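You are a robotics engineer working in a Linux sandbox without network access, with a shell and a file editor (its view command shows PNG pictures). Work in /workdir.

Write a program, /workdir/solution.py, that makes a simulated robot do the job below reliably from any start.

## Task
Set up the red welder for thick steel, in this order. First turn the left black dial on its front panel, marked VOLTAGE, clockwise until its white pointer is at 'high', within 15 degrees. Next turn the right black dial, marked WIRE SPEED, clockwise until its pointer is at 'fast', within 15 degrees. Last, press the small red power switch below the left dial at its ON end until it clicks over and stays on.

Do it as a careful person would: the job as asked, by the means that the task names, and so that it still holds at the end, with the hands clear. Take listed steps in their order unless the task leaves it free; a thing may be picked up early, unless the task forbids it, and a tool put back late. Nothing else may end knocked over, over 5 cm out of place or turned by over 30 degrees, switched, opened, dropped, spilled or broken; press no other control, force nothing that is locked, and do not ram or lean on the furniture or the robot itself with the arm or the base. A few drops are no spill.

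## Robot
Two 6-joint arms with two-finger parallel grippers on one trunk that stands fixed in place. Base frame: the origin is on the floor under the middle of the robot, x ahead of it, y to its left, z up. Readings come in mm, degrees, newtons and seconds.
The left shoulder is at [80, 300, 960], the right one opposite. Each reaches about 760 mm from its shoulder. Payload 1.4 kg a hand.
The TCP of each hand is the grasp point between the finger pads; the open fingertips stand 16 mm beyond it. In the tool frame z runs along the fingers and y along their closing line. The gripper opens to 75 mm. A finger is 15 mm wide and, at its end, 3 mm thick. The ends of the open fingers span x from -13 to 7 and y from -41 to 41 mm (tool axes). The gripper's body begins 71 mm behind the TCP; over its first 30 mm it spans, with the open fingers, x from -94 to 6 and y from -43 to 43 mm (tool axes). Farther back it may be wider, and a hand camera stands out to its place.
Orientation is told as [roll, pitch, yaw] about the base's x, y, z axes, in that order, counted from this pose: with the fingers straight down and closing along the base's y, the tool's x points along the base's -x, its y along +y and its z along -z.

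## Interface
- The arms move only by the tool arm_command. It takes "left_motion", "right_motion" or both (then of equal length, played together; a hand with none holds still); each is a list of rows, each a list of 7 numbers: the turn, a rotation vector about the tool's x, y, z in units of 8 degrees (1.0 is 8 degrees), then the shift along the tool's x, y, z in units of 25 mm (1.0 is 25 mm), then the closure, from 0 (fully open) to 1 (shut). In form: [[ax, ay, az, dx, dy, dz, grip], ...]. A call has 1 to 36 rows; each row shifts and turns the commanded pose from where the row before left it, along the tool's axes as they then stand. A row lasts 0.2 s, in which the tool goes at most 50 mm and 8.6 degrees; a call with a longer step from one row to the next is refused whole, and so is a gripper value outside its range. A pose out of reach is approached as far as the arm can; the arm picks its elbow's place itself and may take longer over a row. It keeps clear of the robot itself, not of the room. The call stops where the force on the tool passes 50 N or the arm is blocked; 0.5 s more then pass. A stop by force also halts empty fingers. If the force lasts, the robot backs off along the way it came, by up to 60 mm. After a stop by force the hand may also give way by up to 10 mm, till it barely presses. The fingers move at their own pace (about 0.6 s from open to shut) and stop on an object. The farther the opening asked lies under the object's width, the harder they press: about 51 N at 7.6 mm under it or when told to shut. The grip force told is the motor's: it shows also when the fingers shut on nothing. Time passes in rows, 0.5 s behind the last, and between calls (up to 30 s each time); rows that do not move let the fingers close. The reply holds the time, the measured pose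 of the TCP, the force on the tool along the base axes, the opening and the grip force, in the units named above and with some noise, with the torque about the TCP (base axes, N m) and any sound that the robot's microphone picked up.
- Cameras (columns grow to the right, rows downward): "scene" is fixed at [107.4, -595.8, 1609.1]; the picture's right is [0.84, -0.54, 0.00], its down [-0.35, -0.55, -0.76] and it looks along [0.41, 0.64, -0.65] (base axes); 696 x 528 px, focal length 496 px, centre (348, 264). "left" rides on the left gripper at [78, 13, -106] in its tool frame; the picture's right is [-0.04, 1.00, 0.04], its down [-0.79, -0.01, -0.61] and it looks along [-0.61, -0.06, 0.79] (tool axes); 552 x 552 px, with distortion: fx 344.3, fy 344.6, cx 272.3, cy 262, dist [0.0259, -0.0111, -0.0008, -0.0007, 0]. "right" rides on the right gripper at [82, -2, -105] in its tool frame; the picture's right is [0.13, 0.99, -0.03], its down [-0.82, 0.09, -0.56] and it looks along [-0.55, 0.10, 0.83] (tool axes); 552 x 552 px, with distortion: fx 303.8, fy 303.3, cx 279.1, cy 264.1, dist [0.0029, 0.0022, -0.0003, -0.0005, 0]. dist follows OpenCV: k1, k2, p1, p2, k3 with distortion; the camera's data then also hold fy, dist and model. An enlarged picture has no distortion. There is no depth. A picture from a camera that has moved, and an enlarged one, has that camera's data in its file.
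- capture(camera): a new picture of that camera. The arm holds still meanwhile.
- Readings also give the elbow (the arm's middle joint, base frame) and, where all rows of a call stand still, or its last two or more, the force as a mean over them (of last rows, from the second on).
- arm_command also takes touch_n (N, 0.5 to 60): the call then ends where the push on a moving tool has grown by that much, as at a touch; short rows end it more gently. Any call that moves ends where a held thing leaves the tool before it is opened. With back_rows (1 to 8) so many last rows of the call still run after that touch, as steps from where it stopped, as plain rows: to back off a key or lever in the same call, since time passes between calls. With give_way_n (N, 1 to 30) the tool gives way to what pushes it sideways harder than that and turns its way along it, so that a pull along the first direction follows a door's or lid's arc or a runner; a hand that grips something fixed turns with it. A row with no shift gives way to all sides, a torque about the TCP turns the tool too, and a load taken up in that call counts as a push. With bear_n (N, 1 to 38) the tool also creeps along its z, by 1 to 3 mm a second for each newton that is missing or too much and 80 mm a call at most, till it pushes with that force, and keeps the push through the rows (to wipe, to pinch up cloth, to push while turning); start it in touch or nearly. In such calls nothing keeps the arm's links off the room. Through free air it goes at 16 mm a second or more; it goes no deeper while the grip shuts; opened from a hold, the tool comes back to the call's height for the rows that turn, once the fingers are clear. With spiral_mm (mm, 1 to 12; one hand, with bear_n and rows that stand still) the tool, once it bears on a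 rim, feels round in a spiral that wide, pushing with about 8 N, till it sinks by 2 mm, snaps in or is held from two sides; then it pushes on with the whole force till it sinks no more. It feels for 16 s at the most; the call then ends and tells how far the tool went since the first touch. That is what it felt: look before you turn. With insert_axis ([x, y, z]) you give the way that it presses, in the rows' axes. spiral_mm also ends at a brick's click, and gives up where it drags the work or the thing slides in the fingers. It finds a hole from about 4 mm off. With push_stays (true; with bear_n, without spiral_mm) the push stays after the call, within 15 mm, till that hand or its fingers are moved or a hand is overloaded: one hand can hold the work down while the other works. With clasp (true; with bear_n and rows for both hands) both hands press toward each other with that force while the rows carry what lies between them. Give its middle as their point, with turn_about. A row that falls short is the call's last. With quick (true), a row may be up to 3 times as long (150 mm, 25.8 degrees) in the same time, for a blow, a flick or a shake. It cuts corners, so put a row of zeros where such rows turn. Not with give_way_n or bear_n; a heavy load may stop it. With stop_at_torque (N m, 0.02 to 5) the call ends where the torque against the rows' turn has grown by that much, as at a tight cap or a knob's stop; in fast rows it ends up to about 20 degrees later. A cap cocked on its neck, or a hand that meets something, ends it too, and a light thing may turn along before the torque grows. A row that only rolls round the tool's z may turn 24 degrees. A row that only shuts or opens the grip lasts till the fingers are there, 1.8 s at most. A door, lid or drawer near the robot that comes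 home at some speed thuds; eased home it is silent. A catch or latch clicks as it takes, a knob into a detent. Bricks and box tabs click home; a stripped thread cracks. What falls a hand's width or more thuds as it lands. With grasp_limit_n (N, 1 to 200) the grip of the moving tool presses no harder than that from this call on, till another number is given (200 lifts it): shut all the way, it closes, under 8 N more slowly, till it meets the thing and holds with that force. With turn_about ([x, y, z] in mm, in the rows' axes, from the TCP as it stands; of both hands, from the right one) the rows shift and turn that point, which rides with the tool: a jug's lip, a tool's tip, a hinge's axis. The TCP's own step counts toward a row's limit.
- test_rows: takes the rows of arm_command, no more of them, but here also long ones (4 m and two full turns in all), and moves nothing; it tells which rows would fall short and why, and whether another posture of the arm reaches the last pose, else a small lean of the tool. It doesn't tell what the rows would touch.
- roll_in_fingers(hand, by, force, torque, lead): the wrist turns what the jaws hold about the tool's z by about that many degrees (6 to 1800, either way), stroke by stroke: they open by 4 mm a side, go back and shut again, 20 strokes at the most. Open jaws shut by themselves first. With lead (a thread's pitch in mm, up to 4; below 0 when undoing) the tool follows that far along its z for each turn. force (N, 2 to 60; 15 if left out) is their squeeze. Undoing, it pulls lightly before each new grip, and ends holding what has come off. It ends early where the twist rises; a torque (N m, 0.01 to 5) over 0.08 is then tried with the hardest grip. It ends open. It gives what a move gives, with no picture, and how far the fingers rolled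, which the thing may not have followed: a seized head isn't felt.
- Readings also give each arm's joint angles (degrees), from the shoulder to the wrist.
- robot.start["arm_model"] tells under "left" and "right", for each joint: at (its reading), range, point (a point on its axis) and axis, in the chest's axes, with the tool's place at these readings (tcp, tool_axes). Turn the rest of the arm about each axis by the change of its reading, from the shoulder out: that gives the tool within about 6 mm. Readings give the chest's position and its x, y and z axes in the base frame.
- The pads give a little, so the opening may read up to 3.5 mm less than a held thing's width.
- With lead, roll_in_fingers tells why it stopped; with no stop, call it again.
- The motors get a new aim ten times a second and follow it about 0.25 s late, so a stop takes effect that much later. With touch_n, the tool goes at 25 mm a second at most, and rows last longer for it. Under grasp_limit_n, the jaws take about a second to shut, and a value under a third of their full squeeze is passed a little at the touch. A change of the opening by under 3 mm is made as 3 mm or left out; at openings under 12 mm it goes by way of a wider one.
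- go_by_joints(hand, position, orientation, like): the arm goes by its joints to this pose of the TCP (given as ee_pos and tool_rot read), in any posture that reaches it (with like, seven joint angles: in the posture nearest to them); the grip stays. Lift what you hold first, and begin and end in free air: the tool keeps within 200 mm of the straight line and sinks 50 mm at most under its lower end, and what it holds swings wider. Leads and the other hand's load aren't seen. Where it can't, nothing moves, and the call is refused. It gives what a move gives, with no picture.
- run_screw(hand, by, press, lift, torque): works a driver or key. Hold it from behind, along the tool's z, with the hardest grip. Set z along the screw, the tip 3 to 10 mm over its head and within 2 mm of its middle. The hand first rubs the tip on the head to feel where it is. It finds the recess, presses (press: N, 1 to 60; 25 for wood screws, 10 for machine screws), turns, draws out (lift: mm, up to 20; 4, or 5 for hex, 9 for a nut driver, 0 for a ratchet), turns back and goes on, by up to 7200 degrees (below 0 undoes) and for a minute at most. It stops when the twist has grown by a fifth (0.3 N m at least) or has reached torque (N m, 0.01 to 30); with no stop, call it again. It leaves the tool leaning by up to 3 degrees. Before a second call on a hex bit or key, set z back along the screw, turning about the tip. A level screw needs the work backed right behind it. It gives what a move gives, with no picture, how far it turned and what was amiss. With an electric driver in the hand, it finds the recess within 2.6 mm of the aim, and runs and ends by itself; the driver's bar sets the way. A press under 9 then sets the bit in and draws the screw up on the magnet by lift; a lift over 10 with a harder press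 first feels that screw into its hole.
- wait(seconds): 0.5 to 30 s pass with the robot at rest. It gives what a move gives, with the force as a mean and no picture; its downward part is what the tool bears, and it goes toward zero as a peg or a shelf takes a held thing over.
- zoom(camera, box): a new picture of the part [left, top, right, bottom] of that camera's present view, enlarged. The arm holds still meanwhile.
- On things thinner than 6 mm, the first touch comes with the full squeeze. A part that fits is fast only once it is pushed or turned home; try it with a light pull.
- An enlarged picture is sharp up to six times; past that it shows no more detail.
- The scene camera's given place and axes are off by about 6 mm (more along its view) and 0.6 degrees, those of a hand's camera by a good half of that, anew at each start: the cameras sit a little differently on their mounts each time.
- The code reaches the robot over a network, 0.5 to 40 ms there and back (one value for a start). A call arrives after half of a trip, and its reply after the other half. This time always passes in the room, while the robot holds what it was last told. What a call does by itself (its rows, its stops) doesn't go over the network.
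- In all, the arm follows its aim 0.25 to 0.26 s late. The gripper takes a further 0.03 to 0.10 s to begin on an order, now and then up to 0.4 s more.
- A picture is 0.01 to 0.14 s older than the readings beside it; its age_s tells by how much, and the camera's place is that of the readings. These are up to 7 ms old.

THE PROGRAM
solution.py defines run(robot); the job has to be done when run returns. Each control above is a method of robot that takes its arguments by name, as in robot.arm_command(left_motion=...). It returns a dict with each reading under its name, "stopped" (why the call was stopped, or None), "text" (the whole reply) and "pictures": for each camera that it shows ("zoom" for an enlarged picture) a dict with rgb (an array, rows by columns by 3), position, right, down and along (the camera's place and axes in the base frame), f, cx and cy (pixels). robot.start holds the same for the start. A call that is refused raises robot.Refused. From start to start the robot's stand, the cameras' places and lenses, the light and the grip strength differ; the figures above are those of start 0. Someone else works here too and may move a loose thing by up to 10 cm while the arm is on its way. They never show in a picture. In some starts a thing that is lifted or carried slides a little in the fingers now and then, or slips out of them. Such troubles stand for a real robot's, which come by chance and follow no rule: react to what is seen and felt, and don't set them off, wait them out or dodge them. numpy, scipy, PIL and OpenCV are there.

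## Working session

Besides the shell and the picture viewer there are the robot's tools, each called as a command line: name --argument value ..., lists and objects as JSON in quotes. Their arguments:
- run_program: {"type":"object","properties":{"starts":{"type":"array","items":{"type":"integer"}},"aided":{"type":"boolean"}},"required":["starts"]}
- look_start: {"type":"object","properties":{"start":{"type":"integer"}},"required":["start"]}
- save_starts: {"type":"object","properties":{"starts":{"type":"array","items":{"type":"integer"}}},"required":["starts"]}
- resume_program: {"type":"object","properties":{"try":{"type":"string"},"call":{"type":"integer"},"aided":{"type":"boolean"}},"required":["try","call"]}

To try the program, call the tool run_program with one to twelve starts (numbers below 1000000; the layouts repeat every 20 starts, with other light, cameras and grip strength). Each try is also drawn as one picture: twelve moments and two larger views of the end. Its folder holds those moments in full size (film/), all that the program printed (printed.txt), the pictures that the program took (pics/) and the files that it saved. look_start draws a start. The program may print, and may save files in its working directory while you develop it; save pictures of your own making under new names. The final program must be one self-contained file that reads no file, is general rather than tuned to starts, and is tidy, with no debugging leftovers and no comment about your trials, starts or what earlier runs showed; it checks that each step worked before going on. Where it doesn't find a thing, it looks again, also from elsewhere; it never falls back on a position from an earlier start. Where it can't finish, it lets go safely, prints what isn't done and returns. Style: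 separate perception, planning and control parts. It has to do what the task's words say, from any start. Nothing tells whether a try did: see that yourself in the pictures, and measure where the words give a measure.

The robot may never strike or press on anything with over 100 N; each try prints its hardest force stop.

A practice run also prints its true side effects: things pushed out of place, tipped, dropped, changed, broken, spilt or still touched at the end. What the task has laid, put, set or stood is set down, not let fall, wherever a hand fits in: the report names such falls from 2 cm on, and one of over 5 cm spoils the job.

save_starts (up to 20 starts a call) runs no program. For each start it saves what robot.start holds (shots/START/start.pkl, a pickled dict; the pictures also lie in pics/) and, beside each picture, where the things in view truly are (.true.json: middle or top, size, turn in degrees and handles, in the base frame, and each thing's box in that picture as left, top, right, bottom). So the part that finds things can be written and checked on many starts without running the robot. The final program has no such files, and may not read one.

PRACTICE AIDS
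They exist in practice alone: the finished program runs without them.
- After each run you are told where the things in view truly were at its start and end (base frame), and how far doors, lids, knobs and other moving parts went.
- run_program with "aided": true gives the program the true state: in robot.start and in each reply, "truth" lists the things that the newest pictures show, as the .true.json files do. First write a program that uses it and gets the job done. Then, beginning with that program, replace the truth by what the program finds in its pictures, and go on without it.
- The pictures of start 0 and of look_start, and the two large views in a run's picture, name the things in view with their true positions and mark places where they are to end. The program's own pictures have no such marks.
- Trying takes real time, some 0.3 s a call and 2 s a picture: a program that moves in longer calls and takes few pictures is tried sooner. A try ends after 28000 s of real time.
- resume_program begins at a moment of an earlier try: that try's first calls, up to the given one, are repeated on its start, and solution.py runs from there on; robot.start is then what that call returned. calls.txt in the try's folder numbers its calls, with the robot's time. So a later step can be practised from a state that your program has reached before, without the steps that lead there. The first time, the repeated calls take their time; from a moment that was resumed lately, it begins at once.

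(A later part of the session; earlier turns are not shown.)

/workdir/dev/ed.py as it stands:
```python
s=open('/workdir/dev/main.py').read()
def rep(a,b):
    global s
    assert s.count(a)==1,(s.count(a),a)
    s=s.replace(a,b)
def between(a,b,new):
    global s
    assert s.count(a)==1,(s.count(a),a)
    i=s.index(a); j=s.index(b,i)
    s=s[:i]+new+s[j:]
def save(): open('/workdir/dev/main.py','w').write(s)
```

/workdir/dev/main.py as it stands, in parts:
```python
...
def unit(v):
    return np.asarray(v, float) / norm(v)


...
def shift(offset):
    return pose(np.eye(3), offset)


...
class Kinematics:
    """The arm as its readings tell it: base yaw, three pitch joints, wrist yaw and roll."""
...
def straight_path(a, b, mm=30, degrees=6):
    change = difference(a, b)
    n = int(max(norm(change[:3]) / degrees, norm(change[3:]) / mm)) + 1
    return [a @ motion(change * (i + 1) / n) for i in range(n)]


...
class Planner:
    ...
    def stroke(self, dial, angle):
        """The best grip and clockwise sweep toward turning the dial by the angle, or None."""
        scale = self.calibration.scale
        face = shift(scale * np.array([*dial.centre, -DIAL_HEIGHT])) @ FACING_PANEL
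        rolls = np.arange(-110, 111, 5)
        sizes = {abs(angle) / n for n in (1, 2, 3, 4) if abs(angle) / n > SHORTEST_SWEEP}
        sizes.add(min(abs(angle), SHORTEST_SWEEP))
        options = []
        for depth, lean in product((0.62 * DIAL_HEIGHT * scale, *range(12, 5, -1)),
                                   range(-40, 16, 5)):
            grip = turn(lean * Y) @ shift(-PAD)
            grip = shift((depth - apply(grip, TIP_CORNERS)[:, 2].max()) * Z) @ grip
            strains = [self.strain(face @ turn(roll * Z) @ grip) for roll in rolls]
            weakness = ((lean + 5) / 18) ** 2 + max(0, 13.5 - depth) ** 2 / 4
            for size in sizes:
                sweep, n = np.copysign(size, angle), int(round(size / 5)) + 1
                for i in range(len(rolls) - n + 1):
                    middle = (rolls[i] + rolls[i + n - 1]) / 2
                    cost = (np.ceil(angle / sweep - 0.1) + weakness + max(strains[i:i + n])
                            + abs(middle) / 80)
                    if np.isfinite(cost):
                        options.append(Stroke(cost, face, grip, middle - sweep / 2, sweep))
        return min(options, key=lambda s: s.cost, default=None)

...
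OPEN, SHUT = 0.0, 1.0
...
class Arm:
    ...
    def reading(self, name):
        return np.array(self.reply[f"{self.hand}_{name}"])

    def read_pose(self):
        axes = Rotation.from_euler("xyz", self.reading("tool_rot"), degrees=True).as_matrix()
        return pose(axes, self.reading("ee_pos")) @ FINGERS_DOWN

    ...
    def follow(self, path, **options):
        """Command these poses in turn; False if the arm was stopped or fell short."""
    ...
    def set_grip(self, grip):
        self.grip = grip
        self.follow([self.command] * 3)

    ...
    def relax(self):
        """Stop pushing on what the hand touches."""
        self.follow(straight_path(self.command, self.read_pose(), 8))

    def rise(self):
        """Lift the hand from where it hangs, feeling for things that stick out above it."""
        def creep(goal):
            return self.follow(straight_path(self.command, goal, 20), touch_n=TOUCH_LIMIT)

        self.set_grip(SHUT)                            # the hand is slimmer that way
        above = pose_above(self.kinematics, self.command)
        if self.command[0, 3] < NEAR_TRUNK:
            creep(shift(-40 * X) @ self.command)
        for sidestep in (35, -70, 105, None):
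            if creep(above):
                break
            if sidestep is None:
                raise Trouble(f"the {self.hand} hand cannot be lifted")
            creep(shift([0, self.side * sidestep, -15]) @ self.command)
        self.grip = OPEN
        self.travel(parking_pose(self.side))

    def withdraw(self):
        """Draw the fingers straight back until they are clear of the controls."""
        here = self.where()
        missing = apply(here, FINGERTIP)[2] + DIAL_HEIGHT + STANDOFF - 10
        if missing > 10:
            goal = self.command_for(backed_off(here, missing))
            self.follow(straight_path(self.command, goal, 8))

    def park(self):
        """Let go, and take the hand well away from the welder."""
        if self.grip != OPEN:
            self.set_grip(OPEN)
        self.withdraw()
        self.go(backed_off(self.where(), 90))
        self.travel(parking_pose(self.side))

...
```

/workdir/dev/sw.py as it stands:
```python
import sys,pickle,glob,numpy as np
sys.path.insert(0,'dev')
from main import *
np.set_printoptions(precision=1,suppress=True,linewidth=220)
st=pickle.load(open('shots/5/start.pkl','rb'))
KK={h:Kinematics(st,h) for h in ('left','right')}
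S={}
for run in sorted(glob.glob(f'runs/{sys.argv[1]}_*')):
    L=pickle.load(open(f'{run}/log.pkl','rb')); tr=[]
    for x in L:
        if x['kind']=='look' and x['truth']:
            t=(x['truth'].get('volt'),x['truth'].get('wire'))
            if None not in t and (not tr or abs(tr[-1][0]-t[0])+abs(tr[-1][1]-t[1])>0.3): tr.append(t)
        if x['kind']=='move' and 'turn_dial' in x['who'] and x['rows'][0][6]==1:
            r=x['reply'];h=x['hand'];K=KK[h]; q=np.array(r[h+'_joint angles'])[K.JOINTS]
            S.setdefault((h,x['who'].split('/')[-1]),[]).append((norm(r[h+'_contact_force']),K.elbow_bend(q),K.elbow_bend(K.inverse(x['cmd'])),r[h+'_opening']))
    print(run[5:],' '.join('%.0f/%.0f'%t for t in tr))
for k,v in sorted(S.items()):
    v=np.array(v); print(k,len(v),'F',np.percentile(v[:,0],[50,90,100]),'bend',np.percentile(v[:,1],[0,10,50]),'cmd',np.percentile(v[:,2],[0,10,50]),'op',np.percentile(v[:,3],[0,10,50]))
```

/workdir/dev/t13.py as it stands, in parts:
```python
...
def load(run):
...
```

run_program --starts '[5,25,45,6525,300005,412345,65,85,105,125,145,165]' --aided true

```text
start 5: the program ran to its end; ended at 212 s after 136 calls; force stops 0; side effects: none; picture: runs/027_start5/film.png
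truly, at the start (base frame, mm): voltage dial middle [756.0, 15.0, 1191.0], turned to -30.0 degrees (shut -90.0, open 90.0); wire speed dial middle [757.0, -102.0, 1191.0], turned to 40.0 degrees (shut -120.0, open 120.0); welder power switch middle [764.0, 20.0, 1090.0], turned to -12.0 degrees (shut -12.0, open 12.0); earth lead middle [473.0, 139.0, 726.0]; magnetic earth clamp middle [652.0, 258.0, 967.0], turned -90.0 degrees
truly, at the end (base frame, mm): voltage dial middle [756.0, 15.0, 1191.0], turned to 90.0 degrees (shut -90.0, open 90.0); wire speed dial middle [757.0, -102.0, 1191.0], turned to 116.5 degrees (shut -120.0, open 120.0); welder power switch middle [764.0, 20.0, 1091.0], turned to 12.0 degrees (shut -12.0, open 12.0); vice jaw middle [475.0, -278.0, 1006.0], slid to -0.0 (shut 0.0, open 85.0); magnetic earth clamp middle [652.0, 258.0, 967.0], turned -90.0 degrees
truly, parts that move: voltage dial turns from -90 (shut) to 90 (open) degrees: -30 at the start, -31.1 to 90 on the way, 90 at the end; wire speed dial turns from -120 (shut) to 120 (open) degrees: 40 at the start, 40 to 116.5 on the way, 116.5 at the end; welder power switch turns from -12 (shut) to 12 (open) degrees: -12 at the start, -12 to 12 on the way, 12 at the end; vice jaw slides from 0 (shut) to 85 (open) mm: -0 at the start, -0 to -0 on the way, -0 at the end; wire spool door turns from 0 (shut) to 90 (open) degrees: 0 at the start, 0 to 0 on the way, 0 at the end; gas valve turns from 0 (shut) to 180 (open) degrees: 0 at the start, 0 to 0 on the way, 0 at the end; flow gauge needle turns from -120 (shut) to 120 (open) degrees: -120 at the start, -120 to -120 on the way, -120 at the end
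Done: VOLTAGE to 'high'
Done: WIRE SPEED to 'fast'
Done: power switch on

start 25: the program ran to its end; ended at 211 s after 133 calls; force stops 0; side effects: none; picture: runs/027_start25/film.png
truly, at the start (base frame, mm): voltage dial middle [756.0, 15.0, 1191.0], turned to -30.0 degrees (shut -90.0, open 90.0); wire speed dial middle [757.0, -102.0, 1191.0], turned to 40.0 degrees (shut -120.0, open 120.0); welder power switch middle [764.0, 20.0, 1090.0], turned to -12.0 degrees (shut -12.0, open 12.0); vice screw bar middle [396.0, -278.0, 980.0], turned to -0.0 degrees (shut 0.0, open 200.0); vice jaw middle [475.0, -278.0, 1006.0], slid to -0.0 (shut 0.0, open 85.0); earth lead middle [473.0, 139.0, 726.0]; magnetic earth clamp middle [652.0, 258.0, 967.0], turned -90.0 degrees
truly, at the end (base frame, mm): voltage dial middle [756.0, 15.0, 1191.0], turned to 90.0 degrees (shut -90.0, open 90.0); wire speed dial middle [757.0, -102.0, 1191.0], turned to 114.7 degrees (shut -120.0, open 120.0); welder power switch middle [764.0, 20.0, 1091.0], turned to 12.0 degrees (shut -12.0, open 12.0); vice screw bar middle [396.0, -278.0, 980.0], turned to -0.0 degrees (shut 0.0, open 200.0); vice jaw middle [475.0, -278.0, 1006.0], slid to -0.0 (shut 0.0, open 85.0); magnetic earth clamp middle [652.0, 258.0, 967.0], turned -90.0 degrees
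truly, parts that move: voltage dial turns from -90 (shut) to 90 (open) degrees: -30 at the start, -31.4 to 90 on the way, 90 at the end; wire speed dial turns from -120 (shut) to 120 (open) degrees: 40 at the start, 40 to 114.8 on the way, 114.7 at the end; welder power switch turns from -12 (shut) to 12 (open) degrees: -12 at the start, -12 to 12 on the way, 12 at the end; vice screw bar turns from 0 (shut) to 200 (open) degrees: -0 at the start, -0 to -0 on the way, -0 at the end; vice jaw slides from 0 (shut) to 85 (open) mm: -0 at the start, -0 to -0 on the way, -0 at the end; wire spool door turns from 0 (shut) to 90 (open) degrees: 0 at the start, 0 to 0 on the way, 0 at the end; gas valve turns from 0 (shut) to 180 (open) degrees: 0 at the start, 0 to 0 on the way, 0 at the end; flow gauge needle turns from -120 (shut) to 120 (open) degrees: -120 at the start, -120 to -120 on the way, -120 at the end
Done: VOLTAGE to 'high'
Done: WIRE SPEED to 'fast'
Done: power switch on

start 45: the program ran to its end; ended at 209 s after 133 calls; force stops 0; side effects: none; picture: runs/027_start45/film.png
truly, at the start (base frame, mm): voltage dial middle [756.0, 15.0, 1191.0], turned to -30.0 degrees (shut -90.0, open 90.0); wire speed dial middle [757.0, -102.0, 1191.0], turned to 40.0 degrees (shut -120.0, open 120.0); welder power switch middle [764.0, 20.0, 1090.0], turned to -12.0 degrees (shut -12.0, open 12.0); vice screw bar middle [396.0, -278.0, 980.0], turned to -0.0 degrees (shut 0.0, open 200.0); vice jaw middle [475.0, -278.0, 1006.0], slid to -0.0 (shut 0.0, open 85.0); earth lead middle [473.0, 139.0, 726.0]; magnetic earth clamp middle [652.0, 258.0, 967.0], turned -90.0 degrees
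truly, at the end (base frame, mm): voltage dial middle [756.0, 15.0, 1191.0], turned to 89.9 degrees (shut -90.0, open 90.0); wire speed dial middle [757.0, -102.0, 1191.0], turned to 115.4 degrees (shut -120.0, open 120.0); welder power switch middle [764.0, 20.0, 1091.0], turned to 12.0 degrees (shut -12.0, open 12.0); vice screw bar middle [396.0, -278.0, 980.0], turned to -0.0 degrees (shut 0.0, open 200.0); vice jaw middle [475.0, -278.0, 1006.0], slid to -0.0 (shut 0.0, open 85.0); magnetic earth clamp middle [652.0, 258.0, 967.0], turned -90.0 degrees
truly, parts that move: voltage dial turns from -90 (shut) to 90 (open) degrees: -30 at the start, -31.8 to 90 on the way, 89.9 at the end; wire speed dial turns from -120 (shut) to 120 (open) degrees: 40 at the start, 40 to 115.4 on the way, 115.4 at the end; welder power switch turns from -12 (shut) to 12 (open) degrees: -12 at the start, -12 to 12 on the way, 12 at the end; vice screw bar turns from 0 (shut) to 200 (open) degrees: -0 at the start, -0 to -0 on the way, -0 at the end; vice jaw slides from 0 (shut) to 85 (open) mm: -0 at the start, -0 to -0 on the way, -0 at the end; wire spool door turns from 0 (shut) to 90 (open) degrees: 0 at the start, 0 to 0 on the way, 0 at the end; gas valve turns from 0 (shut) to 180 (open) degrees: 0 at the start, 0 to 0 on the way, 0 at the end; flow gauge needle turns from -120 (shut) to 120 (open) degrees: -120 at the start, -120 to -120 on the way, -120 at the end
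Done: VOLTAGE to 'high'
Done: WIRE SPEED to 'fast'
Done: power switch on

start 6525: the program ran to its end; ended at 216 s after 134 calls; force stops 0; side effects: none; picture: runs/027_start6525/film.png
truly, at the start (base frame, mm): voltage dial middle [756.0, 15.0, 1191.0], turned to -30.0 degrees (shut -90.0, open 90.0); wire speed dial middle [757.0, -102.0, 1191.0], turned to 40.0 degrees (shut -120.0, open 120.0); welder power switch middle [764.0, 20.0, 1090.0], turned to -12.0 degrees (shut -12.0, open 12.0); vice screw bar middle [396.0, -278.0, 980.0], turned to -0.0 degrees (shut 0.0, open 200.0); vice jaw middle [475.0, -278.0, 1006.0], slid to -0.0 (shut 0.0, open 85.0); earth lead middle [473.0, 139.0, 726.0]; magnetic earth clamp middle [652.0, 258.0, 967.0], turned -90.0 degrees
truly, at the end (base frame, mm): voltage dial middle [756.0, 15.0, 1191.0], turned to 90.0 degrees (shut -90.0, open 90.0); wire speed dial middle [757.0, -102.0, 1191.0], turned to 114.5 degrees (shut -120.0, open 120.0); welder power switch middle [764.0, 20.0, 1091.0], turned to 12.0 degrees (shut -12.0, open 12.0); vice jaw middle [475.0, -278.0, 1006.0], slid to -0.0 (shut 0.0, open 85.0); magnetic earth clamp middle [652.0, 258.0, 967.0], turned -90.0 degrees
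truly, parts that move: voltage dial turns from -90 (shut) to 90 (open) degrees: -30 at the start, -30.2 to 90 on the way, 90 at the end; wire speed dial turns from -120 (shut) to 120 (open) degrees: 40 at the start, 40 to 114.5 on the way, 114.5 at the end; welder power switch turns from -12 (shut) to 12 (open) degrees: -12 at the start, -12 to 12 on the way, 12 at the end; vice screw bar turns from 0 (shut) to 200 (open) degrees: -0 at the start, -0 to -0 on the way, -0 at the end; vice jaw slides from 0 (shut) to 85 (open) mm: -0 at the start, -0 to -0 on the way, -0 at the end; wire spool door turns from 0 (shut) to 90 (open) degrees: 0 at the start, 0 to 0 on the way, 0 at the end; gas valve turns from 0 (shut) to 180 (open) degrees: 0 at the start, 0 to 0 on the way, 0 at the end; flow gauge needle turns from -120 (shut) to 120 (open) degrees: -120 at the start, -120 to -120 on the way, -120 at the end
Done: VOLTAGE to 'high'
Done: WIRE SPEED to 'fast'
Done: power switch on

start 300005: the program ran to its end; ended at 205 s after 124 calls; force stops 0; side effects: none; picture: runs/027_start300005/film.png
truly, at the start (base frame, mm): voltage dial middle [756.0, 15.0, 1191.0], turned to -30.0 degrees (shut -90.0, open 90.0); wire speed dial middle [757.0, -102.0, 1191.0], turned to 40.0 degrees (shut -120.0, open 120.0); welder power switch middle [764.0, 20.0, 1090.0], turned to -12.0 degrees (shut -12.0, open 12.0); vice screw bar middle [396.0, -278.0, 980.0], turned to -0.0 degrees (shut 0.0, open 200.0); vice jaw middle [475.0, -278.0, 1006.0], slid to -0.0 (shut 0.0, open 85.0); earth lead middle [473.0, 139.0, 726.0]; magnetic earth clamp middle [652.0, 258.0, 967.0], turned -90.0 degrees
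truly, at the end (base frame, mm): voltage dial middle [756.0, 15.0, 1191.0], turned to 89.8 degrees (shut -90.0, open 90.0); wire speed dial middle [757.0, -102.0, 1191.0], turned to 115.4 degrees (shut -120.0, open 120.0); welder power switch middle [764.0, 20.0, 1091.0], turned to 12.0 degrees (shut -12.0, open 12.0); vice screw bar middle [396.0, -278.0, 980.0], turned to -0.0 degrees (shut 0.0, open 200.0); vice jaw middle [475.0, -278.0, 1006.0], slid to -0.0 (shut 0.0, open 85.0); magnetic earth clamp middle [652.0, 258.0, 967.0], turned -90.0 degrees
truly, parts that move: voltage dial turns from -90 (shut) to 90 (open) degrees: -30 at the start, -30 to 90 on the way, 89.8 at the end; wire speed dial turns from -120 (shut) to 120 (open) degrees: 40 at the start, 40 to 115.4 on the way, 115.4 at the end; welder power switch turns from -12 (shut) to 12 (open) degrees: -12 at the start, -12 to 12 on the way, 12 at the end; vice screw bar turns from 0 (shut) to 200 (open) degrees: -0 at the start, -0 to -0 on the way, -0 at the end; vice jaw slides from 0 (shut) to 85 (open) mm: -0 at the start, -0 to -0 on the way, -0 at the end; wire spool door turns from 0 (shut) to 90 (open) degrees: 0 at the start, 0 to 0 on the way, 0 at the end; gas valve turns from 0 (shut) to 180 (open) degrees: 0 at the start, 0 to 0 on the way, 0 at the end; flow gauge needle turns from -120 (shut) to 120 (open) degrees: -120 at the start, -120 to -120 on the way, -120 at the end
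Done: VOLTAGE to 'high'
Done: WIRE SPEED to 'fast'
Done: power switch on

start 412345: the program ran to its end; ended at 212 s after 134 calls; force stops 0; side effects: none; picture: runs/027_start412345/film.png
truly, at the start (base frame, mm): voltage dial middle [756.0, 15.0, 1191.0], turned to -30.0 degrees (shut -90.0, open 90.0); wire speed dial middle [757.0, -102.0, 1191.0], turned to 40.0 degrees (shut -120.0, open 120.0); welder power switch middle [764.0, 20.0, 1090.0], turned to -12.0 degrees (shut -12.0, open 12.0); vice screw bar middle [396.0, -278.0, 980.0], turned to -0.0 degrees (shut 0.0, open 200.0); vice jaw middle [475.0, -278.0, 1006.0], slid to -0.0 (shut 0.0, open 85.0); earth lead middle [473.0, 139.0, 726.0]
truly, at the end (base frame, mm): voltage dial middle [756.0, 15.0, 1191.0], turned to 90.0 degrees (shut -90.0, open 90.0); wire speed dial middle [757.0, -102.0, 1191.0], turned to 115.4 degrees (shut -120.0, open 120.0); welder power switch middle [764.0, 20.0, 1091.0], turned to 12.0 degrees (shut -12.0, open 12.0); vice screw bar middle [396.0, -278.0, 980.0], turned to -0.0 degrees (shut 0.0, open 200.0); vice jaw middle [475.0, -278.0, 1006.0], slid to -0.0 (shut 0.0, open 85.0); magnetic earth clamp middle [652.0, 258.0, 967.0], turned -90.0 degrees
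truly, parts that move: voltage dial turns from -90 (shut) to 90 (open) degrees: -30 at the start, -30 to 90 on the way, 90 at the end; wire speed dial turns from -120 (shut) to 120 (open) degrees: 40 at the start, 40 to 115.4 on the way, 115.4 at the end; welder power switch turns from -12 (shut) to 12 (open) degrees: -12 at the start, -12 to 12 on the way, 12 at the end; vice screw bar turns from 0 (shut) to 200 (open) degrees: -0 at the start, -0 to -0 on the way, -0 at the end; vice jaw slides from 0 (shut) to 85 (open) mm: -0 at the start, -0 to -0 on the way, -0 at the end; wire spool door turns from 0 (shut) to 90 (open) degrees: 0 at the start, 0 to 0 on the way, 0 at the end; gas valve turns from 0 (shut) to 180 (open) degrees: 0 at the start, 0 to 0 on the way, 0 at the end; flow gauge needle turns from -120 (shut) to 120 (open) degrees: -120 at the start, -120 to -120 on the way, -120 at the end
Done: VOLTAGE to 'high'
Done: WIRE SPEED to 'fast'
Done: power switch on

start 65: the program ran to its end; ended at 213 s after 135 calls; force stops 0; side effects: none; picture: runs/027_start65/film.png
truly, at the start (base frame, mm): voltage dial middle [756.0, 15.0, 1191.0], turned to -30.0 degrees (shut -90.0, open 90.0); wire speed dial middle [757.0, -102.0, 1191.0], turned to 40.0 degrees (shut -120.0, open 120.0); welder power switch middle [764.0, 20.0, 1090.0], turned to -12.0 degrees (shut -12.0, open 12.0); vice screw bar middle [396.0, -278.0, 980.0], turned to -0.0 degrees (shut 0.0, open 200.0); vice jaw middle [475.0, -278.0, 1006.0], slid to -0.0 (shut 0.0, open 85.0); earth lead middle [473.0, 139.0, 726.0]
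truly, at the end (base frame, mm): voltage dial middle [756.0, 15.0, 1191.0], turned to 90.0 degrees (shut -90.0, open 90.0); wire speed dial middle [757.0, -102.0, 1191.0], turned to 116.4 degrees (shut -120.0, open 120.0); welder power switch middle [764.0, 20.0, 1091.0], turned to 12.0 degrees (shut -12.0, open 12.0); vice screw bar middle [396.0, -278.0, 980.0], turned to -0.0 degrees (shut 0.0, open 200.0); vice jaw middle [475.0, -278.0, 1006.0], slid to -0.0 (shut 0.0, open 85.0); magnetic earth clamp middle [652.0, 258.0, 967.0], turned -90.0 degrees
truly, parts that move: voltage dial turns from -90 (shut) to 90 (open) degrees: -30 at the start, -31.4 to 90 on the way, 90 at the end; wire speed dial turns from -120 (shut) to 120 (open) degrees: 40 at the start, 40 to 116.4 on the way, 116.4 at the end; welder power switch turns from -12 (shut) to 12 (open) degrees: -12 at the start, -12 to 12 on the way, 12 at the end; vice screw bar turns from 0 (shut) to 200 (open) degrees: -0 at the start, -0 to -0 on the way, -0 at the end; vice jaw slides from 0 (shut) to 85 (open) mm: -0 at the start, -0 to -0 on the way, -0 at the end; wire spool door turns from 0 (shut) to 90 (open) degrees: 0 at the start, 0 to 0 on the way, 0 at the end; gas valve turns from 0 (shut) to 180 (open) degrees: 0 at the start, 0 to 0 on the way, 0 at the end; flow gauge needle turns from -120 (shut) to 120 (open) degrees: -120 at the start, -120 to -120 on the way, -120 at the end
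Done: VOLTAGE to 'high'
Done: WIRE SPEED to 'fast'
Done: power switch on

start 85: the program ran to its end; ended at 211 s after 135 calls; force stops 0; side effects: none; picture: runs/027_start85/film.png
truly, at the start (base frame, mm): voltage dial middle [756.0, 15.0, 1191.0], turned to -30.0 degrees (shut -90.0, open 90.0); wire speed dial middle [757.0, -102.0, 1191.0], turned to 40.0 degrees (shut -120.0, open 120.0); welder power switch middle [764.0, 20.0, 1090.0], turned to -12.0 degrees (shut -12.0, open 12.0); vice screw bar middle [396.0, -278.0, 980.0], turned to -0.0 degrees (shut 0.0, open 200.0); vice jaw middle [475.0, -278.0, 1006.0], slid to -0.0 (shut 0.0, open 85.0); earth lead middle [473.0, 139.0, 726.0]; magnetic earth clamp middle [652.0, 258.0, 967.0], turned -90.0 degrees
truly, at the end (base frame, mm): voltage dial middle [756.0, 15.0, 1191.0], turned to 89.3 degrees (shut -90.0, open 90.0); wire speed dial middle [757.0, -102.0, 1191.0], turned to 113.7 degrees (shut -120.0, open 120.0); welder power switch middle [764.0, 20.0, 1091.0], turned to 12.0 degrees (shut -12.0, open 12.0); vice screw bar middle [396.0, -278.0, 980.0], turned to -0.0 degrees (shut 0.0, open 200.0); vice jaw middle [475.0, -278.0, 1006.0], slid to -0.0 (shut 0.0, open 85.0); magnetic earth clamp middle [652.0, 258.0, 967.0], turned -90.0 degrees
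truly, parts that move: voltage dial turns from -90 (shut) to 90 (open) degrees: -30 at the start, -30.4 to 89.3 on the way, 89.3 at the end; wire speed dial turns from -120 (shut) to 120 (open) degrees: 40 at the start, 40 to 113.7 on the way, 113.7 at the end; welder power switch turns from -12 (shut) to 12 (open) degrees: -12 at the start, -12 to 12 on the way, 12 at the end; vice screw bar turns from 0 (shut) to 200 (open) degrees: -0 at the start, -0 to -0 on the way, -0 at the end; vice jaw slides from 0 (shut) to 85 (open) mm: -0 at the start, -0 to -0 on the way, -0 at the end; wire spool door turns from 0 (shut) to 90 (open) degrees: 0 at the start, 0 to 0 on the way, 0 at the end; gas valve turns from 0 (shut) to 180 (open) degrees: 0 at the start, 0 to 0 on the way, 0 at the end; flow gauge needle turns from -120 (shut) to 120 (open) degrees: -120 at the start, -120 to -120 on the way, -120 at the end
Done: VOLTAGE to 'high'
Done: WIRE SPEED to 'fast'
Done: power switch on

start 105: the program ran to its end; ended at 214 s after 134 calls; force stops 0; side effects: none; picture: runs/027_start105/film.png
truly, at the start (base frame, mm): voltage dial middle [756.0, 15.0, 1191.0], turned to -30.0 degrees (shut -90.0, open 90.0); wire speed dial middle [757.0, -102.0, 1191.0], turned to 40.0 degrees (shut -120.0, open 120.0); welder power switch middle [764.0, 20.0, 1090.0], turned to -12.0 degrees (shut -12.0, open 12.0); vice screw bar middle [396.0, -278.0, 980.0], turned to -0.0 degrees (shut 0.0, open 200.0); vice jaw middle [475.0, -278.0, 1006.0], slid to -0.0 (shut 0.0, open 85.0); earth lead middle [473.0, 139.0, 726.0]
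truly, at the end (base frame, mm): voltage dial middle [756.0, 15.0, 1191.0], turned to 90.0 degrees (shut -90.0, open 90.0); wire speed dial middle [757.0, -102.0, 1191.0], turned to 114.5 degrees (shut -120.0, open 120.0); welder power switch middle [764.0, 20.0, 1091.0], turned to 12.0 degrees (shut -12.0, open 12.0); vice screw bar middle [396.0, -278.0, 980.0], turned to -0.0 degrees (shut 0.0, open 200.0); vice jaw middle [475.0, -278.0, 1006.0], slid to -0.0 (shut 0.0, open 85.0); magnetic earth clamp middle [652.0, 258.0, 967.0], turned -90.0 degrees
truly, parts that move: voltage dial turns from -90 (shut) to 90 (open) degrees: -30 at the start, -30.1 to 90 on the way, 90 at the end; wire speed dial turns from -120 (shut) to 120 (open) degrees: 40 at the start, 40 to 114.5 on the way, 114.5 at the end; welder power switch turns from -12 (shut) to 12 (open) degrees: -12 at the start, -12 to 12 on the way, 12 at the end; vice screw bar turns from 0 (shut) to 200 (open) degrees: -0 at the start, -0 to -0 on the way, -0 at the end; vice jaw slides from 0 (shut) to 85 (open) mm: -0 at the start, -0 to -0 on the way, -0 at the end; wire spool door turns from 0 (shut) to 90 (open) degrees: 0 at the start, 0 to 0 on the way, 0 at the end; gas valve turns from 0 (shut) to 180 (open) degrees: 0 at the start, 0 to 0 on the way, 0 at the end; flow gauge needle turns from -120 (shut) to 120 (open) degrees: -120 at the start, -120 to -120 on the way, -120 at the end
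Done: VOLTAGE to 'high'
Done: WIRE SPEED to 'fast'
Done: power switch on

start 125: the program ran to its end; ended at 208 s after 132 calls; force stops 0; side effects: none; picture: runs/027_start125/film.png
truly, at the start (base frame, mm): voltage dial middle [756.0, 15.0, 1191.0], turned to -30.0 degrees (shut -90.0, open 90.0); wire speed dial middle [757.0, -102.0, 1191.0], turned to 40.0 degrees (shut -120.0, open 120.0); welder power switch middle [764.0, 20.0, 1090.0], turned to -12.0 degrees (shut -12.0, open 12.0); vice screw bar middle [396.0, -278.0, 980.0], turned to -0.0 degrees (shut 0.0, open 200.0); vice jaw middle [475.0, -278.0, 1006.0], slid to -0.0 (shut 0.0, open 85.0); earth lead middle [473.0, 139.0, 726.0]; magnetic earth clamp middle [652.0, 258.0, 967.0], turned -90.0 degrees
truly, at the end (base frame, mm): voltage dial middle [756.0, 15.0, 1191.0], turned to 89.6 degrees (shut -90.0, open 90.0); wire speed dial middle [757.0, -102.0, 1191.0], turned to 115.2 degrees (shut -120.0, open 120.0); welder power switch middle [764.0, 20.0, 1091.0], turned to 12.0 degrees (shut -12.0, open 12.0); vice screw bar middle [396.0, -278.0, 980.0], turned to -0.0 degrees (shut 0.0, open 200.0); vice jaw middle [475.0, -278.0, 1006.0], slid to -0.0 (shut 0.0, open 85.0); magnetic earth clamp middle [652.0, 258.0, 967.0], turned -90.0 degrees
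truly, parts that move: voltage dial turns from -90 (shut) to 90 (open) degrees: -30 at the start, -30.2 to 90 on the way, 89.6 at the end; wire speed dial turns from -120 (shut) to 120 (open) degrees: 40 at the start, 40 to 115.2 on the way, 115.2 at the end; welder power switch turns from -12 (shut) to 12 (open) degrees: -12 at the start, -12 to 12 on the way, 12 at the end; vice screw bar turns from 0 (shut) to 200 (open) degrees: -0 at the start, -0 to -0 on the way, -0 at the end; vice jaw slides from 0 (shut) to 85 (open) mm: -0 at the start, -0 to -0 on the way, -0 at the end; wire spool door turns from 0 (shut) to 90 (open) degrees: 0 at the start, 0 to 0 on the way, 0 at the end; gas valve turns from 0 (shut) to 180 (open) degrees: 0 at the start, 0 to 0 on the way, 0 at the end; flow gauge needle turns from -120 (shut) to 120 (open) degrees: -120 at the start, -120 to -120 on the way, -120 at the end
Done: VOLTAGE to 'high'
Done: WIRE SPEED to 'fast'
Done: power switch on

start 145: the program ran to its end; ended at 215 s after 134 calls; force stops 0; side effects: none; picture: runs/027_start145/film.png
truly, at the start (base frame, mm): voltage dial middle [756.0, 15.0, 1191.0], turned to -30.0 degrees (shut -90.0, open 90.0); wire speed dial middle [757.0, -102.0, 1191.0], turned to 40.0 degrees (shut -120.0, open 120.0); welder power switch middle [764.0, 20.0, 1090.0], turned to -12.0 degrees (shut -12.0, open 12.0); vice screw bar middle [396.0, -278.0, 980.0], turned to -0.0 degrees (shut 0.0, open 200.0); vice jaw middle [475.0, -278.0, 1006.0], slid to -0.0 (shut 0.0, open 85.0); earth lead middle [473.0, 139.0, 726.0]; magnetic earth clamp middle [652.0, 258.0, 967.0], turned -90.0 degrees
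truly, at the end (base frame, mm): voltage dial middle [756.0, 15.0, 1191.0], turned to 90.0 degrees (shut -90.0, open 90.0); wire speed dial middle [757.0, -102.0, 1191.0], turned to 116.0 degrees (shut -120.0, open 120.0); welder power switch middle [764.0, 20.0, 1091.0], turned to 12.0 degrees (shut -12.0, open 12.0); vice screw bar middle [396.0, -278.0, 980.0], turned to -0.0 degrees (shut 0.0, open 200.0); vice jaw middle [475.0, -278.0, 1006.0], slid to -0.0 (shut 0.0, open 85.0)
truly, parts that move: voltage dial turns from -90 (shut) to 90 (open) degrees: -30 at the start, -30.6 to 90 on the way, 90 at the end; wire speed dial turns from -120 (shut) to 120 (open) degrees: 40 at the start, 40 to 116 on the way, 116 at the end; welder power switch turns from -12 (shut) to 12 (open) degrees: -12 at the start, -12 to 12 on the way, 12 at the end; vice screw bar turns from 0 (shut) to 200 (open) degrees: -0 at the start, -0 to -0 on the way, -0 at the end; vice jaw slides from 0 (shut) to 85 (open) mm: -0 at the start, -0 to -0 on the way, -0 at the end; wire spool door turns from 0 (shut) to 90 (open) degrees: 0 at the start, 0 to 0 on the way, 0 at the end; gas valve turns from 0 (shut) to 180 (open) degrees: 0 at the start, 0 to 0 on the way, 0 at the end; flow gauge needle turns from -120 (shut) to 120 (open) degrees: -120 at the start, -120 to -120 on the way, -120 at the end
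Done: VOLTAGE to 'high'
Done: WIRE SPEED to 'fast'
Done: power switch on

start 165: the program ran to its end; ended at 214 s after 136 calls; force stops 0; side effects: none; picture: runs/027_start165/film.png
truly, at the start (base frame, mm): voltage dial middle [756.0, 15.0, 1191.0], turned to -30.0 degrees (shut -90.0, open 90.0); wire speed dial middle [757.0, -102.0, 1191.0], turned to 40.0 degrees (shut -120.0, open 120.0); welder power switch middle [764.0, 20.0, 1090.0], turned to -12.0 degrees (shut -12.0, open 12.0); vice screw bar middle [396.0, -278.0, 980.0], turned to -0.0 degrees (shut 0.0, open 200.0); vice jaw middle [475.0, -278.0, 1006.0], slid to -0.0 (shut 0.0, open 85.0); earth lead middle [473.0, 139.0, 726.0]; magnetic earth clamp middle [652.0, 258.0, 967.0], turned -90.0 degrees
truly, at the end (base frame, mm): voltage dial middle [756.0, 15.0, 1191.0], turned to 90.0 degrees (shut -90.0, open 90.0); wire speed dial middle [757.0, -102.0, 1191.0], turned to 114.9 degrees (shut -120.0, open 120.0); welder power switch middle [764.0, 20.0, 1091.0], turned to 12.0 degrees (shut -12.0, open 12.0); vice screw bar middle [396.0, -278.0, 980.0], turned to -0.0 degrees (shut 0.0, open 200.0); vice jaw middle [475.0, -278.0, 1006.0], slid to -0.0 (shut 0.0, open 85.0); magnetic earth clamp middle [652.0, 258.0, 967.0], turned -90.0 degrees
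truly, parts that move: voltage dial turns from -90 (shut) to 90 (open) degrees: -30 at the start, -30.1 to 90 on the way, 90 at the end; wire speed dial turns from -120 (shut) to 120 (open) degrees: 40 at the start, 40 to 114.9 on the way, 114.9 at the end; welder power switch turns from -12 (shut) to 12 (open) degrees: -12 at the start, -12 to 12 on the way, 12 at the end; vice screw bar turns from 0 (shut) to 200 (open) degrees: -0 at the start, -0 to -0 on the way, -0 at the end; vice jaw slides from 0 (shut) to 85 (open) mm: -0 at the start, -0 to -0 on the way, -0 at the end; wire spool door turns from 0 (shut) to 90 (open) degrees: 0 at the start, 0 to 0 on the way, 0 at the end; gas valve turns from 0 (shut) to 180 (open) degrees: 0 at the start, 0 to 0 on the way, 0 at the end; flow gauge needle turns from -120 (shut) to 120 (open) degrees: -120 at the start, -120 to -120 on the way, -120 at the end
Done: VOLTAGE to 'high'
Done: WIRE SPEED to 'fast'
Done: power switch on
```

```bash
cd /workdir; ls runs | tail -14; python3 dev/summ.py 027 | cut -c1-200; python3 dev/sw.py 027; python3 dev/sw.py 015; python3 dev/sw.py 026; grep -h "PLAN l V" runs/027_*/log.txt | cut -d' ' -f10-17 | sort | uniq -c; diff <(cat dev/main.py dev/wrap.py) solution.py && echo same
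```

```text
026_start412345
026_start45
027_start105
027_start125
027_start145
027_start165
027_start25
027_start300005
027_start412345
027_start45
027_start5
027_start65
027_start6525
027_start85
027_start5 grips l40 l40 l39 l40 l39 r40 | approaches 7 | looks 30 failed 1 | Fmax 26@79 relax | ptr err -1.5..2.1 | pushes 8 [-59.8  84.6  -7.6] ['-7.8', '-9.6', '-9.1'] True
027_start25 grips l41 l40 l39 l39 l40 r40 | approaches 7 | looks 30 failed 1 | Fmax 18@127 nudge | ptr err -1.1..2.2 | pushes 6 [-59.5  84.8  -9. ] ['-15.3', '-16.4', '-11.9'] True
027_start45 grips l40 l40 l38 l40 l39 r40 | approaches 7 | looks 30 failed 1 | Fmax 24@53 sweep | ptr err -1.1..2.2 | pushes 6 [-60.3  84.2  -9.8] ['-8.7', '-9.0', '-8.1'] True
027_start65 grips l40 l40 l39 l40 l39 r40 | approaches 7 | looks 30 failed 1 | Fmax 26@108 sweep | ptr err -0.8..2.2 | pushes 7 [-59.9  83.5  -9.5] ['-8.7', '-9.6', '-12.0'] True
027_start85 grips l40 l40 l39 l40 l39 r40 | approaches 7 | looks 30 failed 1 | Fmax 38@79 relax | ptr err -1.0..2.5 | pushes 7 [-60.4  83.8  -8. ] ['-1.0', '-8.1', '-8.7'] True
027_start105 grips l40 l40 l39 l40 l40 r40 | approaches 7 | looks 30 failed 1 | Fmax 19@74 slide | ptr err -0.8..2.1 | pushes 7 [-61.   83.6  -9. ] ['-9.0', '-6.9', '-10.3'] True
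027_start125 grips l40 l40 l38 l40 l39 r40 | approaches 7 | looks 29 failed 0 | Fmax 30@78 relax | ptr err -0.8..2.2 | pushes 7 [-59.3  84.4  -8.4] ['-8.0', '-15.5', '-8.9'] True
027_start145 grips l40 l40 l38 l40 l39 r40 | approaches 7 | looks 30 failed 1 | Fmax 23@41 sweep | ptr err -1.3..2.0 | pushes 7 [-59.2  83.6  -9.4] ['-12.8', '-9.0', '-8.0'] True
027_start165 grips l40 l40 l38 l40 l40 r40 | approaches 7 | looks 30 failed 1 | Fmax 19@29 sweep | ptr err -0.9..2.0 | pushes 9 [-58.5  84.1  -5.5] ['-9.0', '-13.9', '-16.8'] True
027_start6525 grips l40 l40 l39 l40 l39 r40 | approaches 7 | looks 30 failed 1 | Fmax 27@42 relax | ptr err -1.1..2.0 | pushes 7 [-60.3  86.1  -7.2] ['-12.7', '-9.5', '-13.4'] True
027_start300005 grips l40 l40 l39 l38 r40 | approaches 6 | looks 28 failed 1 | Fmax 26@117 nudge | ptr err -1.5..5.4 | pushes 9 [-58.4  85.5  -5.4] ['-23.8', '-10.3', '-16.8'] True
027_start412345 grips l40 l40 l38 l40 l39 r40 | approaches 7 | looks 30 failed 1 | Fmax 24@78 relax | ptr err -0.8..2.0 | pushes 7 [-58.8  84.9  -7.7] ['-10.3', '-9.3', '-11.9'] True
027_start105 -30/40 0/40 22/40 45/40 66/40 90/40 90/114
027_start125 -30/40 -0/40 22/40 43/40 64/40 90/40 90/115
027_start145 -30/40 1/40 22/40 45/40 68/40 90/40 90/116
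027_start165 -30/40 0/40 22/40 45/40 66/40 90/40 90/115
027_start25 -30/40 0/40 26/40 55/40 76/40 90/40 90/115
027_start300005 -30/40 -0/40 28/40 57/40 90/40 90/115
027_start412345 -30/40 0/40 22/40 44/40 66/40 90/40 90/115
027_start45 -30/40 1/40 22/40 44/40 66/40 90/40 90/115
027_start5 -30/40 1/40 24/40 46/40 69/40 90/40 90/116
027_start65 -30/40 0/40 22/40 45/40 68/40 90/40 90/116
027_start6525 -30/40 0/40 24/40 47/40 70/40 90/40 90/114
027_start85 -30/40 0/40 22/40 43/40 67/40 89/40 89/114
('left', 'relax') 59 F [11.2 24.7 37.7] bend [12.9 14.2 15.9] cmd [13.3 14.6 16. ] op [38.4 38.6 40.1]
('left', 'set_grip') 59 F [ 5.7 12.3 15.9] bend [11.5 13.4 14.9] cmd [12.  12.8 14.7] op [38.4 38.6 40.1]
('left', 'sweep') 59 F [ 8.7 19.2 23.8] bend [13.4 14.4 16. ] cmd [12.2 14.1 16. ] op [38.4 38.6 40.1]
('right', 'relax') 12 F [ 8.6 18.1 18.5] bend [22.6 23.  23.8] cmd [22.5 23.3 23.8] op [40.2 40.3 40.3]
('right', 'set_grip') 12 F [ 4.7 10.3 11. ] bend [21.7 23.8 25.5] cmd [21.2 23.5 25.2] op [40.2 40.2 40.3]
('right', 'sweep') 12 F [ 5.7 22.8 25.6] bend [22.  23.3 23.7] cmd [20.2 22.3 23.9] op [40.2 40.3 40.3]
015_start300005 -30/40 0/40 24/40 45/40 67/40 90/40 90/115
015_start412345 -30/40 1/40 23/40 45/40 72/40 90/40 90/115
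015_start6525 -30/40 0/40 22/40 47/40 70/40 90/40 90/114
('left', 'relax') 15 F [ 5.9 20.7 26.6] bend [2.7 4.5 8. ] cmd [12. 12. 12.] op [38.5 38.7 40.1]
('left', 'set_grip') 15 F [ 4.9 11.8 17.1] bend [2.7 4.9 6.3] cmd [12. 12. 12.] op [38.5 38.7 40.1]
('left', 'sweep') 30 F [ 6.9 15.5 25.8] bend [3.  4.2 7.5] cmd [12. 12. 12.] op [38.5 38.7 40.1]
('right', 'relax') 3 F [10.3 13.2 13.9] bend [24.  24.1 24.4] cmd [24.3 24.4 24.9] op [40.1 40.1 40.2]
('right', 'set_grip') 3 F [ 6.1 10.5 11.6] bend [25.2 25.8 28.1] cmd [24.6 25.1 27.1] op [40.1 40.1 40.2]
('right', 'sweep') 6 F [ 4.7 18.1 20.8] bend [24.  24.4 26.8] cmd [24.1 24.1 26.5] op [40.1 40.1 40.2]
026_start412345 -30/40 1/40 28/40 57/40 90/40 90/115
026_start45 -30/40 0/40 19/40 43/40 67/40 90/40 90/115
('left', 'relax') 9 F [ 9.9 17.  21.6] bend [ 9.5 11.1 12.7] cmd [12.1 12.2 13. ] op [38.5 38.8 40. ]
('left', 'set_grip') 9 F [4.8 8.2 9.7] bend [10.1 10.9 11.8] cmd [12.1 12.1 12.7] op [38.7 38.9 39.8]
('left', 'sweep') 18 F [ 7.8 19.1 29.9] bend [ 9.1 10.8 11.7] cmd [12.1 12.1 12.4] op [38.5 38.8 39.9]
('right', 'relax') 2 F [10.4 14.2 15.1] bend [22.2 22.3 22.7] cmd [22.3 22.4 22.7] op [40.3 40.3 40.4]
('right', 'set_grip') 2 F [5.2 7.3 7.8] bend [25.  25.1 25.2] cmd [23.3 23.6 24.7] op [40.3 40.3 40.4]
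('right', 'sweep') 4 F [12.5 20.4 23.5] bend [22.3 22.6 23.8] cmd [22.4 22.8 24.6] op [40.3 40.3 40.4]
      1 start 39 lean -35 sweep 22 depth 11.0
      1 start 39 lean -40 sweep 32 depth 10.0
      1 start 39 lean -40 sweep 32 depth 7.0
      4 start 40 lean -35 sweep 25 depth 6.0
      8 start 40 lean -35 sweep 25 depth 8.0
      4 start 40 lean -35 sweep 25 depth 9.0
      1 start 40 lean -40 sweep 24 depth 9.0
      4 start 40 lean -40 sweep 25 depth 11.0
      1 start 40 lean -40 sweep 25 depth 7.0
     16 start 40 lean -40 sweep 25 depth 8.0
      4 start 40 lean -40 sweep 25 depth 9.0
      2 start 40 lean -40 sweep 30 depth 10.0
      2 start 40 lean -40 sweep 30 depth 7.0
      1 start 40 lean -40 sweep 31 depth 10.0
      1 start 41 lean -35 sweep 23 depth 6.0
      1 start 41 lean -40 sweep 23 depth 8.0
      1 start 44 lean -40 sweep 22 depth 10.0
      1 start 44 lean -40 sweep 22 depth 9.0
      1 start 45 lean -40 sweep 19 depth 11.0
      1 start 45 lean -40 sweep 20 depth 9.0
      1 start 45 lean -40 sweep 21 depth 9.0
      1 start 46 lean -40 sweep 19 depth 10.0
      1 start 49 lean -40 sweep 12 depth 10.0
same
```

```bash
cd /workdir && cat > dev/rl.py <<'EOF'
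import sys,pickle,glob,numpy as np
sys.path.insert(0,'dev')
from main import *
np.set_printoptions(precision=2,suppress=True,linewidth=220)
st=pickle.load(open('shots/5/start.pkl','rb'))
K=Kinematics(st,'left'); R=[]
for run in sorted(glob.glob(f'runs/{sys.argv[1]}_*')):
    if int(run.split('start')[1])%20!=5: continue
    M=[x for x in pickle.load(open(f'{run}/log.pkl','rb')) if x['kind']=='move' and x['hand']=='left']
    def g(x):
        r=x['reply'];u=unit(np.array(r['left_ee_pos'])-K.points[1]); return (x['cmd'][:3,3]-r['left_ee_pos'])@u,u@r['left_contact_force']
    for a,b in zip(M,M[1:]):
        if a['who'].endswith('sweep') and b['who'].endswith('relax'): R.append((*g(a),*g(b)))
R=np.array(R); print('lagL',R[:,0].mean(),R[:,0].std(),'FL sweep',R[:,1].mean(),R[:,1].std(),'FL relax',R[:,3].mean(),R[:,3].std())
print(np.corrcoef(R[:,0],R[:,3]-R[:,1])[0,1],np.polyfit(R[:,0],R[:,3]-R[:,1],1))
print(R[np.argsort(-abs(R[:,3]))[:8]])
EOF
python3 dev/rl.py 027; grep -n "set_grip\|withdraw()\|def relax" dev/main.py; sed -n '/def turn_dial/,/def let_go/p' dev/main.py
```

```text
lagL -0.6612655204799947 0.6365562913358748 FL sweep 0.5563736885469083 12.106155886904917 FL relax -2.4890297829123273 15.279866320639622
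0.7421206636615102 [19.91 10.12]
[[ -1.   -19.8   -0.3  -37.57]
 [ -1.6    2.86  -0.25 -30.39]
 [ -1.11 -14.63   0.06 -26.77]
 [ -1.61  -5.71  -0.35 -26.19]
 [ -1.28  -0.08  -0.52 -26.17]
 [ -1.39  -7.31  -0.04 -25.64]
 [ -0.18  -5.08   0.46  24.36]
 [ -1.1  -16.89   0.01 -24.22]]
628:    def set_grip(self, grip):
689:    def relax(self):
698:        self.set_grip(SHUT)                            # the hand is slimmer that way
722:            self.set_grip(OPEN)
723:        self.withdraw()
849:            arm.set_grip(SHUT)
853:            arm.set_grip(OPEN)
854:        arm.withdraw()
860:            arm.set_grip(SHUT)
863:            arm.withdraw()
    def turn_dial(self, stroke):
        """Grip the dial, turn it about its own axis, let go and draw back."""
        arm = self.active
        if arm.approach(stroke.at(stroke.start), tolerance=6):
            arm.set_grip(SHUT)
            if abs(arm.reading("opening") / arm.calibration.scale - DIAL_WIDTH) < 7:
                arm.sweep(stroke)
                arm.relax()
            arm.set_grip(OPEN)
        arm.withdraw()

    def switch_on(self):
        for lower in (0, 0, 2.5, -2.5, 0):
            touch = shift(lower * Y) @ self.choose(Planner.press).touch
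            arm = self.active
            arm.set_grip(SHUT)
            if arm.approach(backed_off(touch, 6), tolerance=4):
                arm.push_till_click(touch)
            arm.withdraw()
            if self.powered():
                return
        raise Trouble("the POWER lamp stays dark")

    def let_go(self):
```

```bash
cd /workdir && cp dev/main.py dev/main_v6.py && cat > dev/edit10.py <<'EOF'
from ed import *
between('''    def relax(self):''','''    def rise(self):''','''    def relax(self):
        """Stop twisting and pushing sideways; along its length, the arm is too stiff to trim."""
        here = self.read_pose()
        along = unit(here[:3, 3] - self.kinematics.points[1])
        kept = along * (along @ (self.command - here)[:3, 3])
        self.follow(straight_path(self.command, shift(kept) @ here, 8))

''')
rep('''    def set_grip(self, grip):
        self.grip = grip
        self.follow([self.command] * 3)
''','''    def set_grip(self, grip):
        if grip != self.grip:
            self.grip = grip
            self.follow([self.command] * 3)
''')
rep('''    def park(self):
        """Let go, and take the hand well away from the welder."""
        if self.grip != OPEN:
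            self.set_grip(OPEN)
        self.withdraw()
''','''    def release(self):
        """Let go and draw back. Empty fingers open last, so as not to pry at a control."""
        if self.reading("opening") > 5:
            self.set_grip(OPEN)
        self.withdraw()
        self.set_grip(OPEN)

    def park(self):
        """Let go, and take the hand well away from the welder."""
        self.release()
''')
rep('''                arm.relax()
            arm.set_grip(OPEN)
        arm.withdraw()
''','''                arm.relax()
        arm.release()
''')
rep('''*range(12, 5, -1))''','''*range(12, 3, -1))''')
save()
EOF
cd dev && python3 edit10.py; cd /workdir; cat dev/main.py dev/wrap.py > solution.py; python3 -c "import solution"; awk 'length>100' dev/main.py; diff dev/main_v6.py dev/main.py
```

```text
537c537
<         for depth, lean in product((0.62 * DIAL_HEIGHT * scale, *range(12, 5, -1)),
---
>         for depth, lean in product((0.62 * DIAL_HEIGHT * scale, *range(12, 3, -1)),
629,630c629,631
<         self.grip = grip
<         self.follow([self.command] * 3)
---
>         if grip != self.grip:
>             self.grip = grip
>             self.follow([self.command] * 3)
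690,691c691,695
<         """Stop pushing on what the hand touches."""
<         self.follow(straight_path(self.command, self.read_pose(), 8))
---
>         """Stop twisting and pushing sideways; along its length, the arm is too stiff to trim."""
>         here = self.read_pose()
>         along = unit(here[:3, 3] - self.kinematics.points[1])
>         kept = along * (along @ (self.command - here)[:3, 3])
>         self.follow(straight_path(self.command, shift(kept) @ here, 8))
719,721c723,725
<     def park(self):
<         """Let go, and take the hand well away from the welder."""
<         if self.grip != OPEN:
---
>     def release(self):
>         """Let go and draw back. Empty fingers open last, so as not to pry at a control."""
>         if self.reading("opening") > 5:
723a728,732
>         self.set_grip(OPEN)
> 
>     def park(self):
>         """Let go, and take the hand well away from the welder."""
>         self.release()
853,854c862
<             arm.set_grip(OPEN)
<         arm.withdraw()
---
>         arm.release()
```

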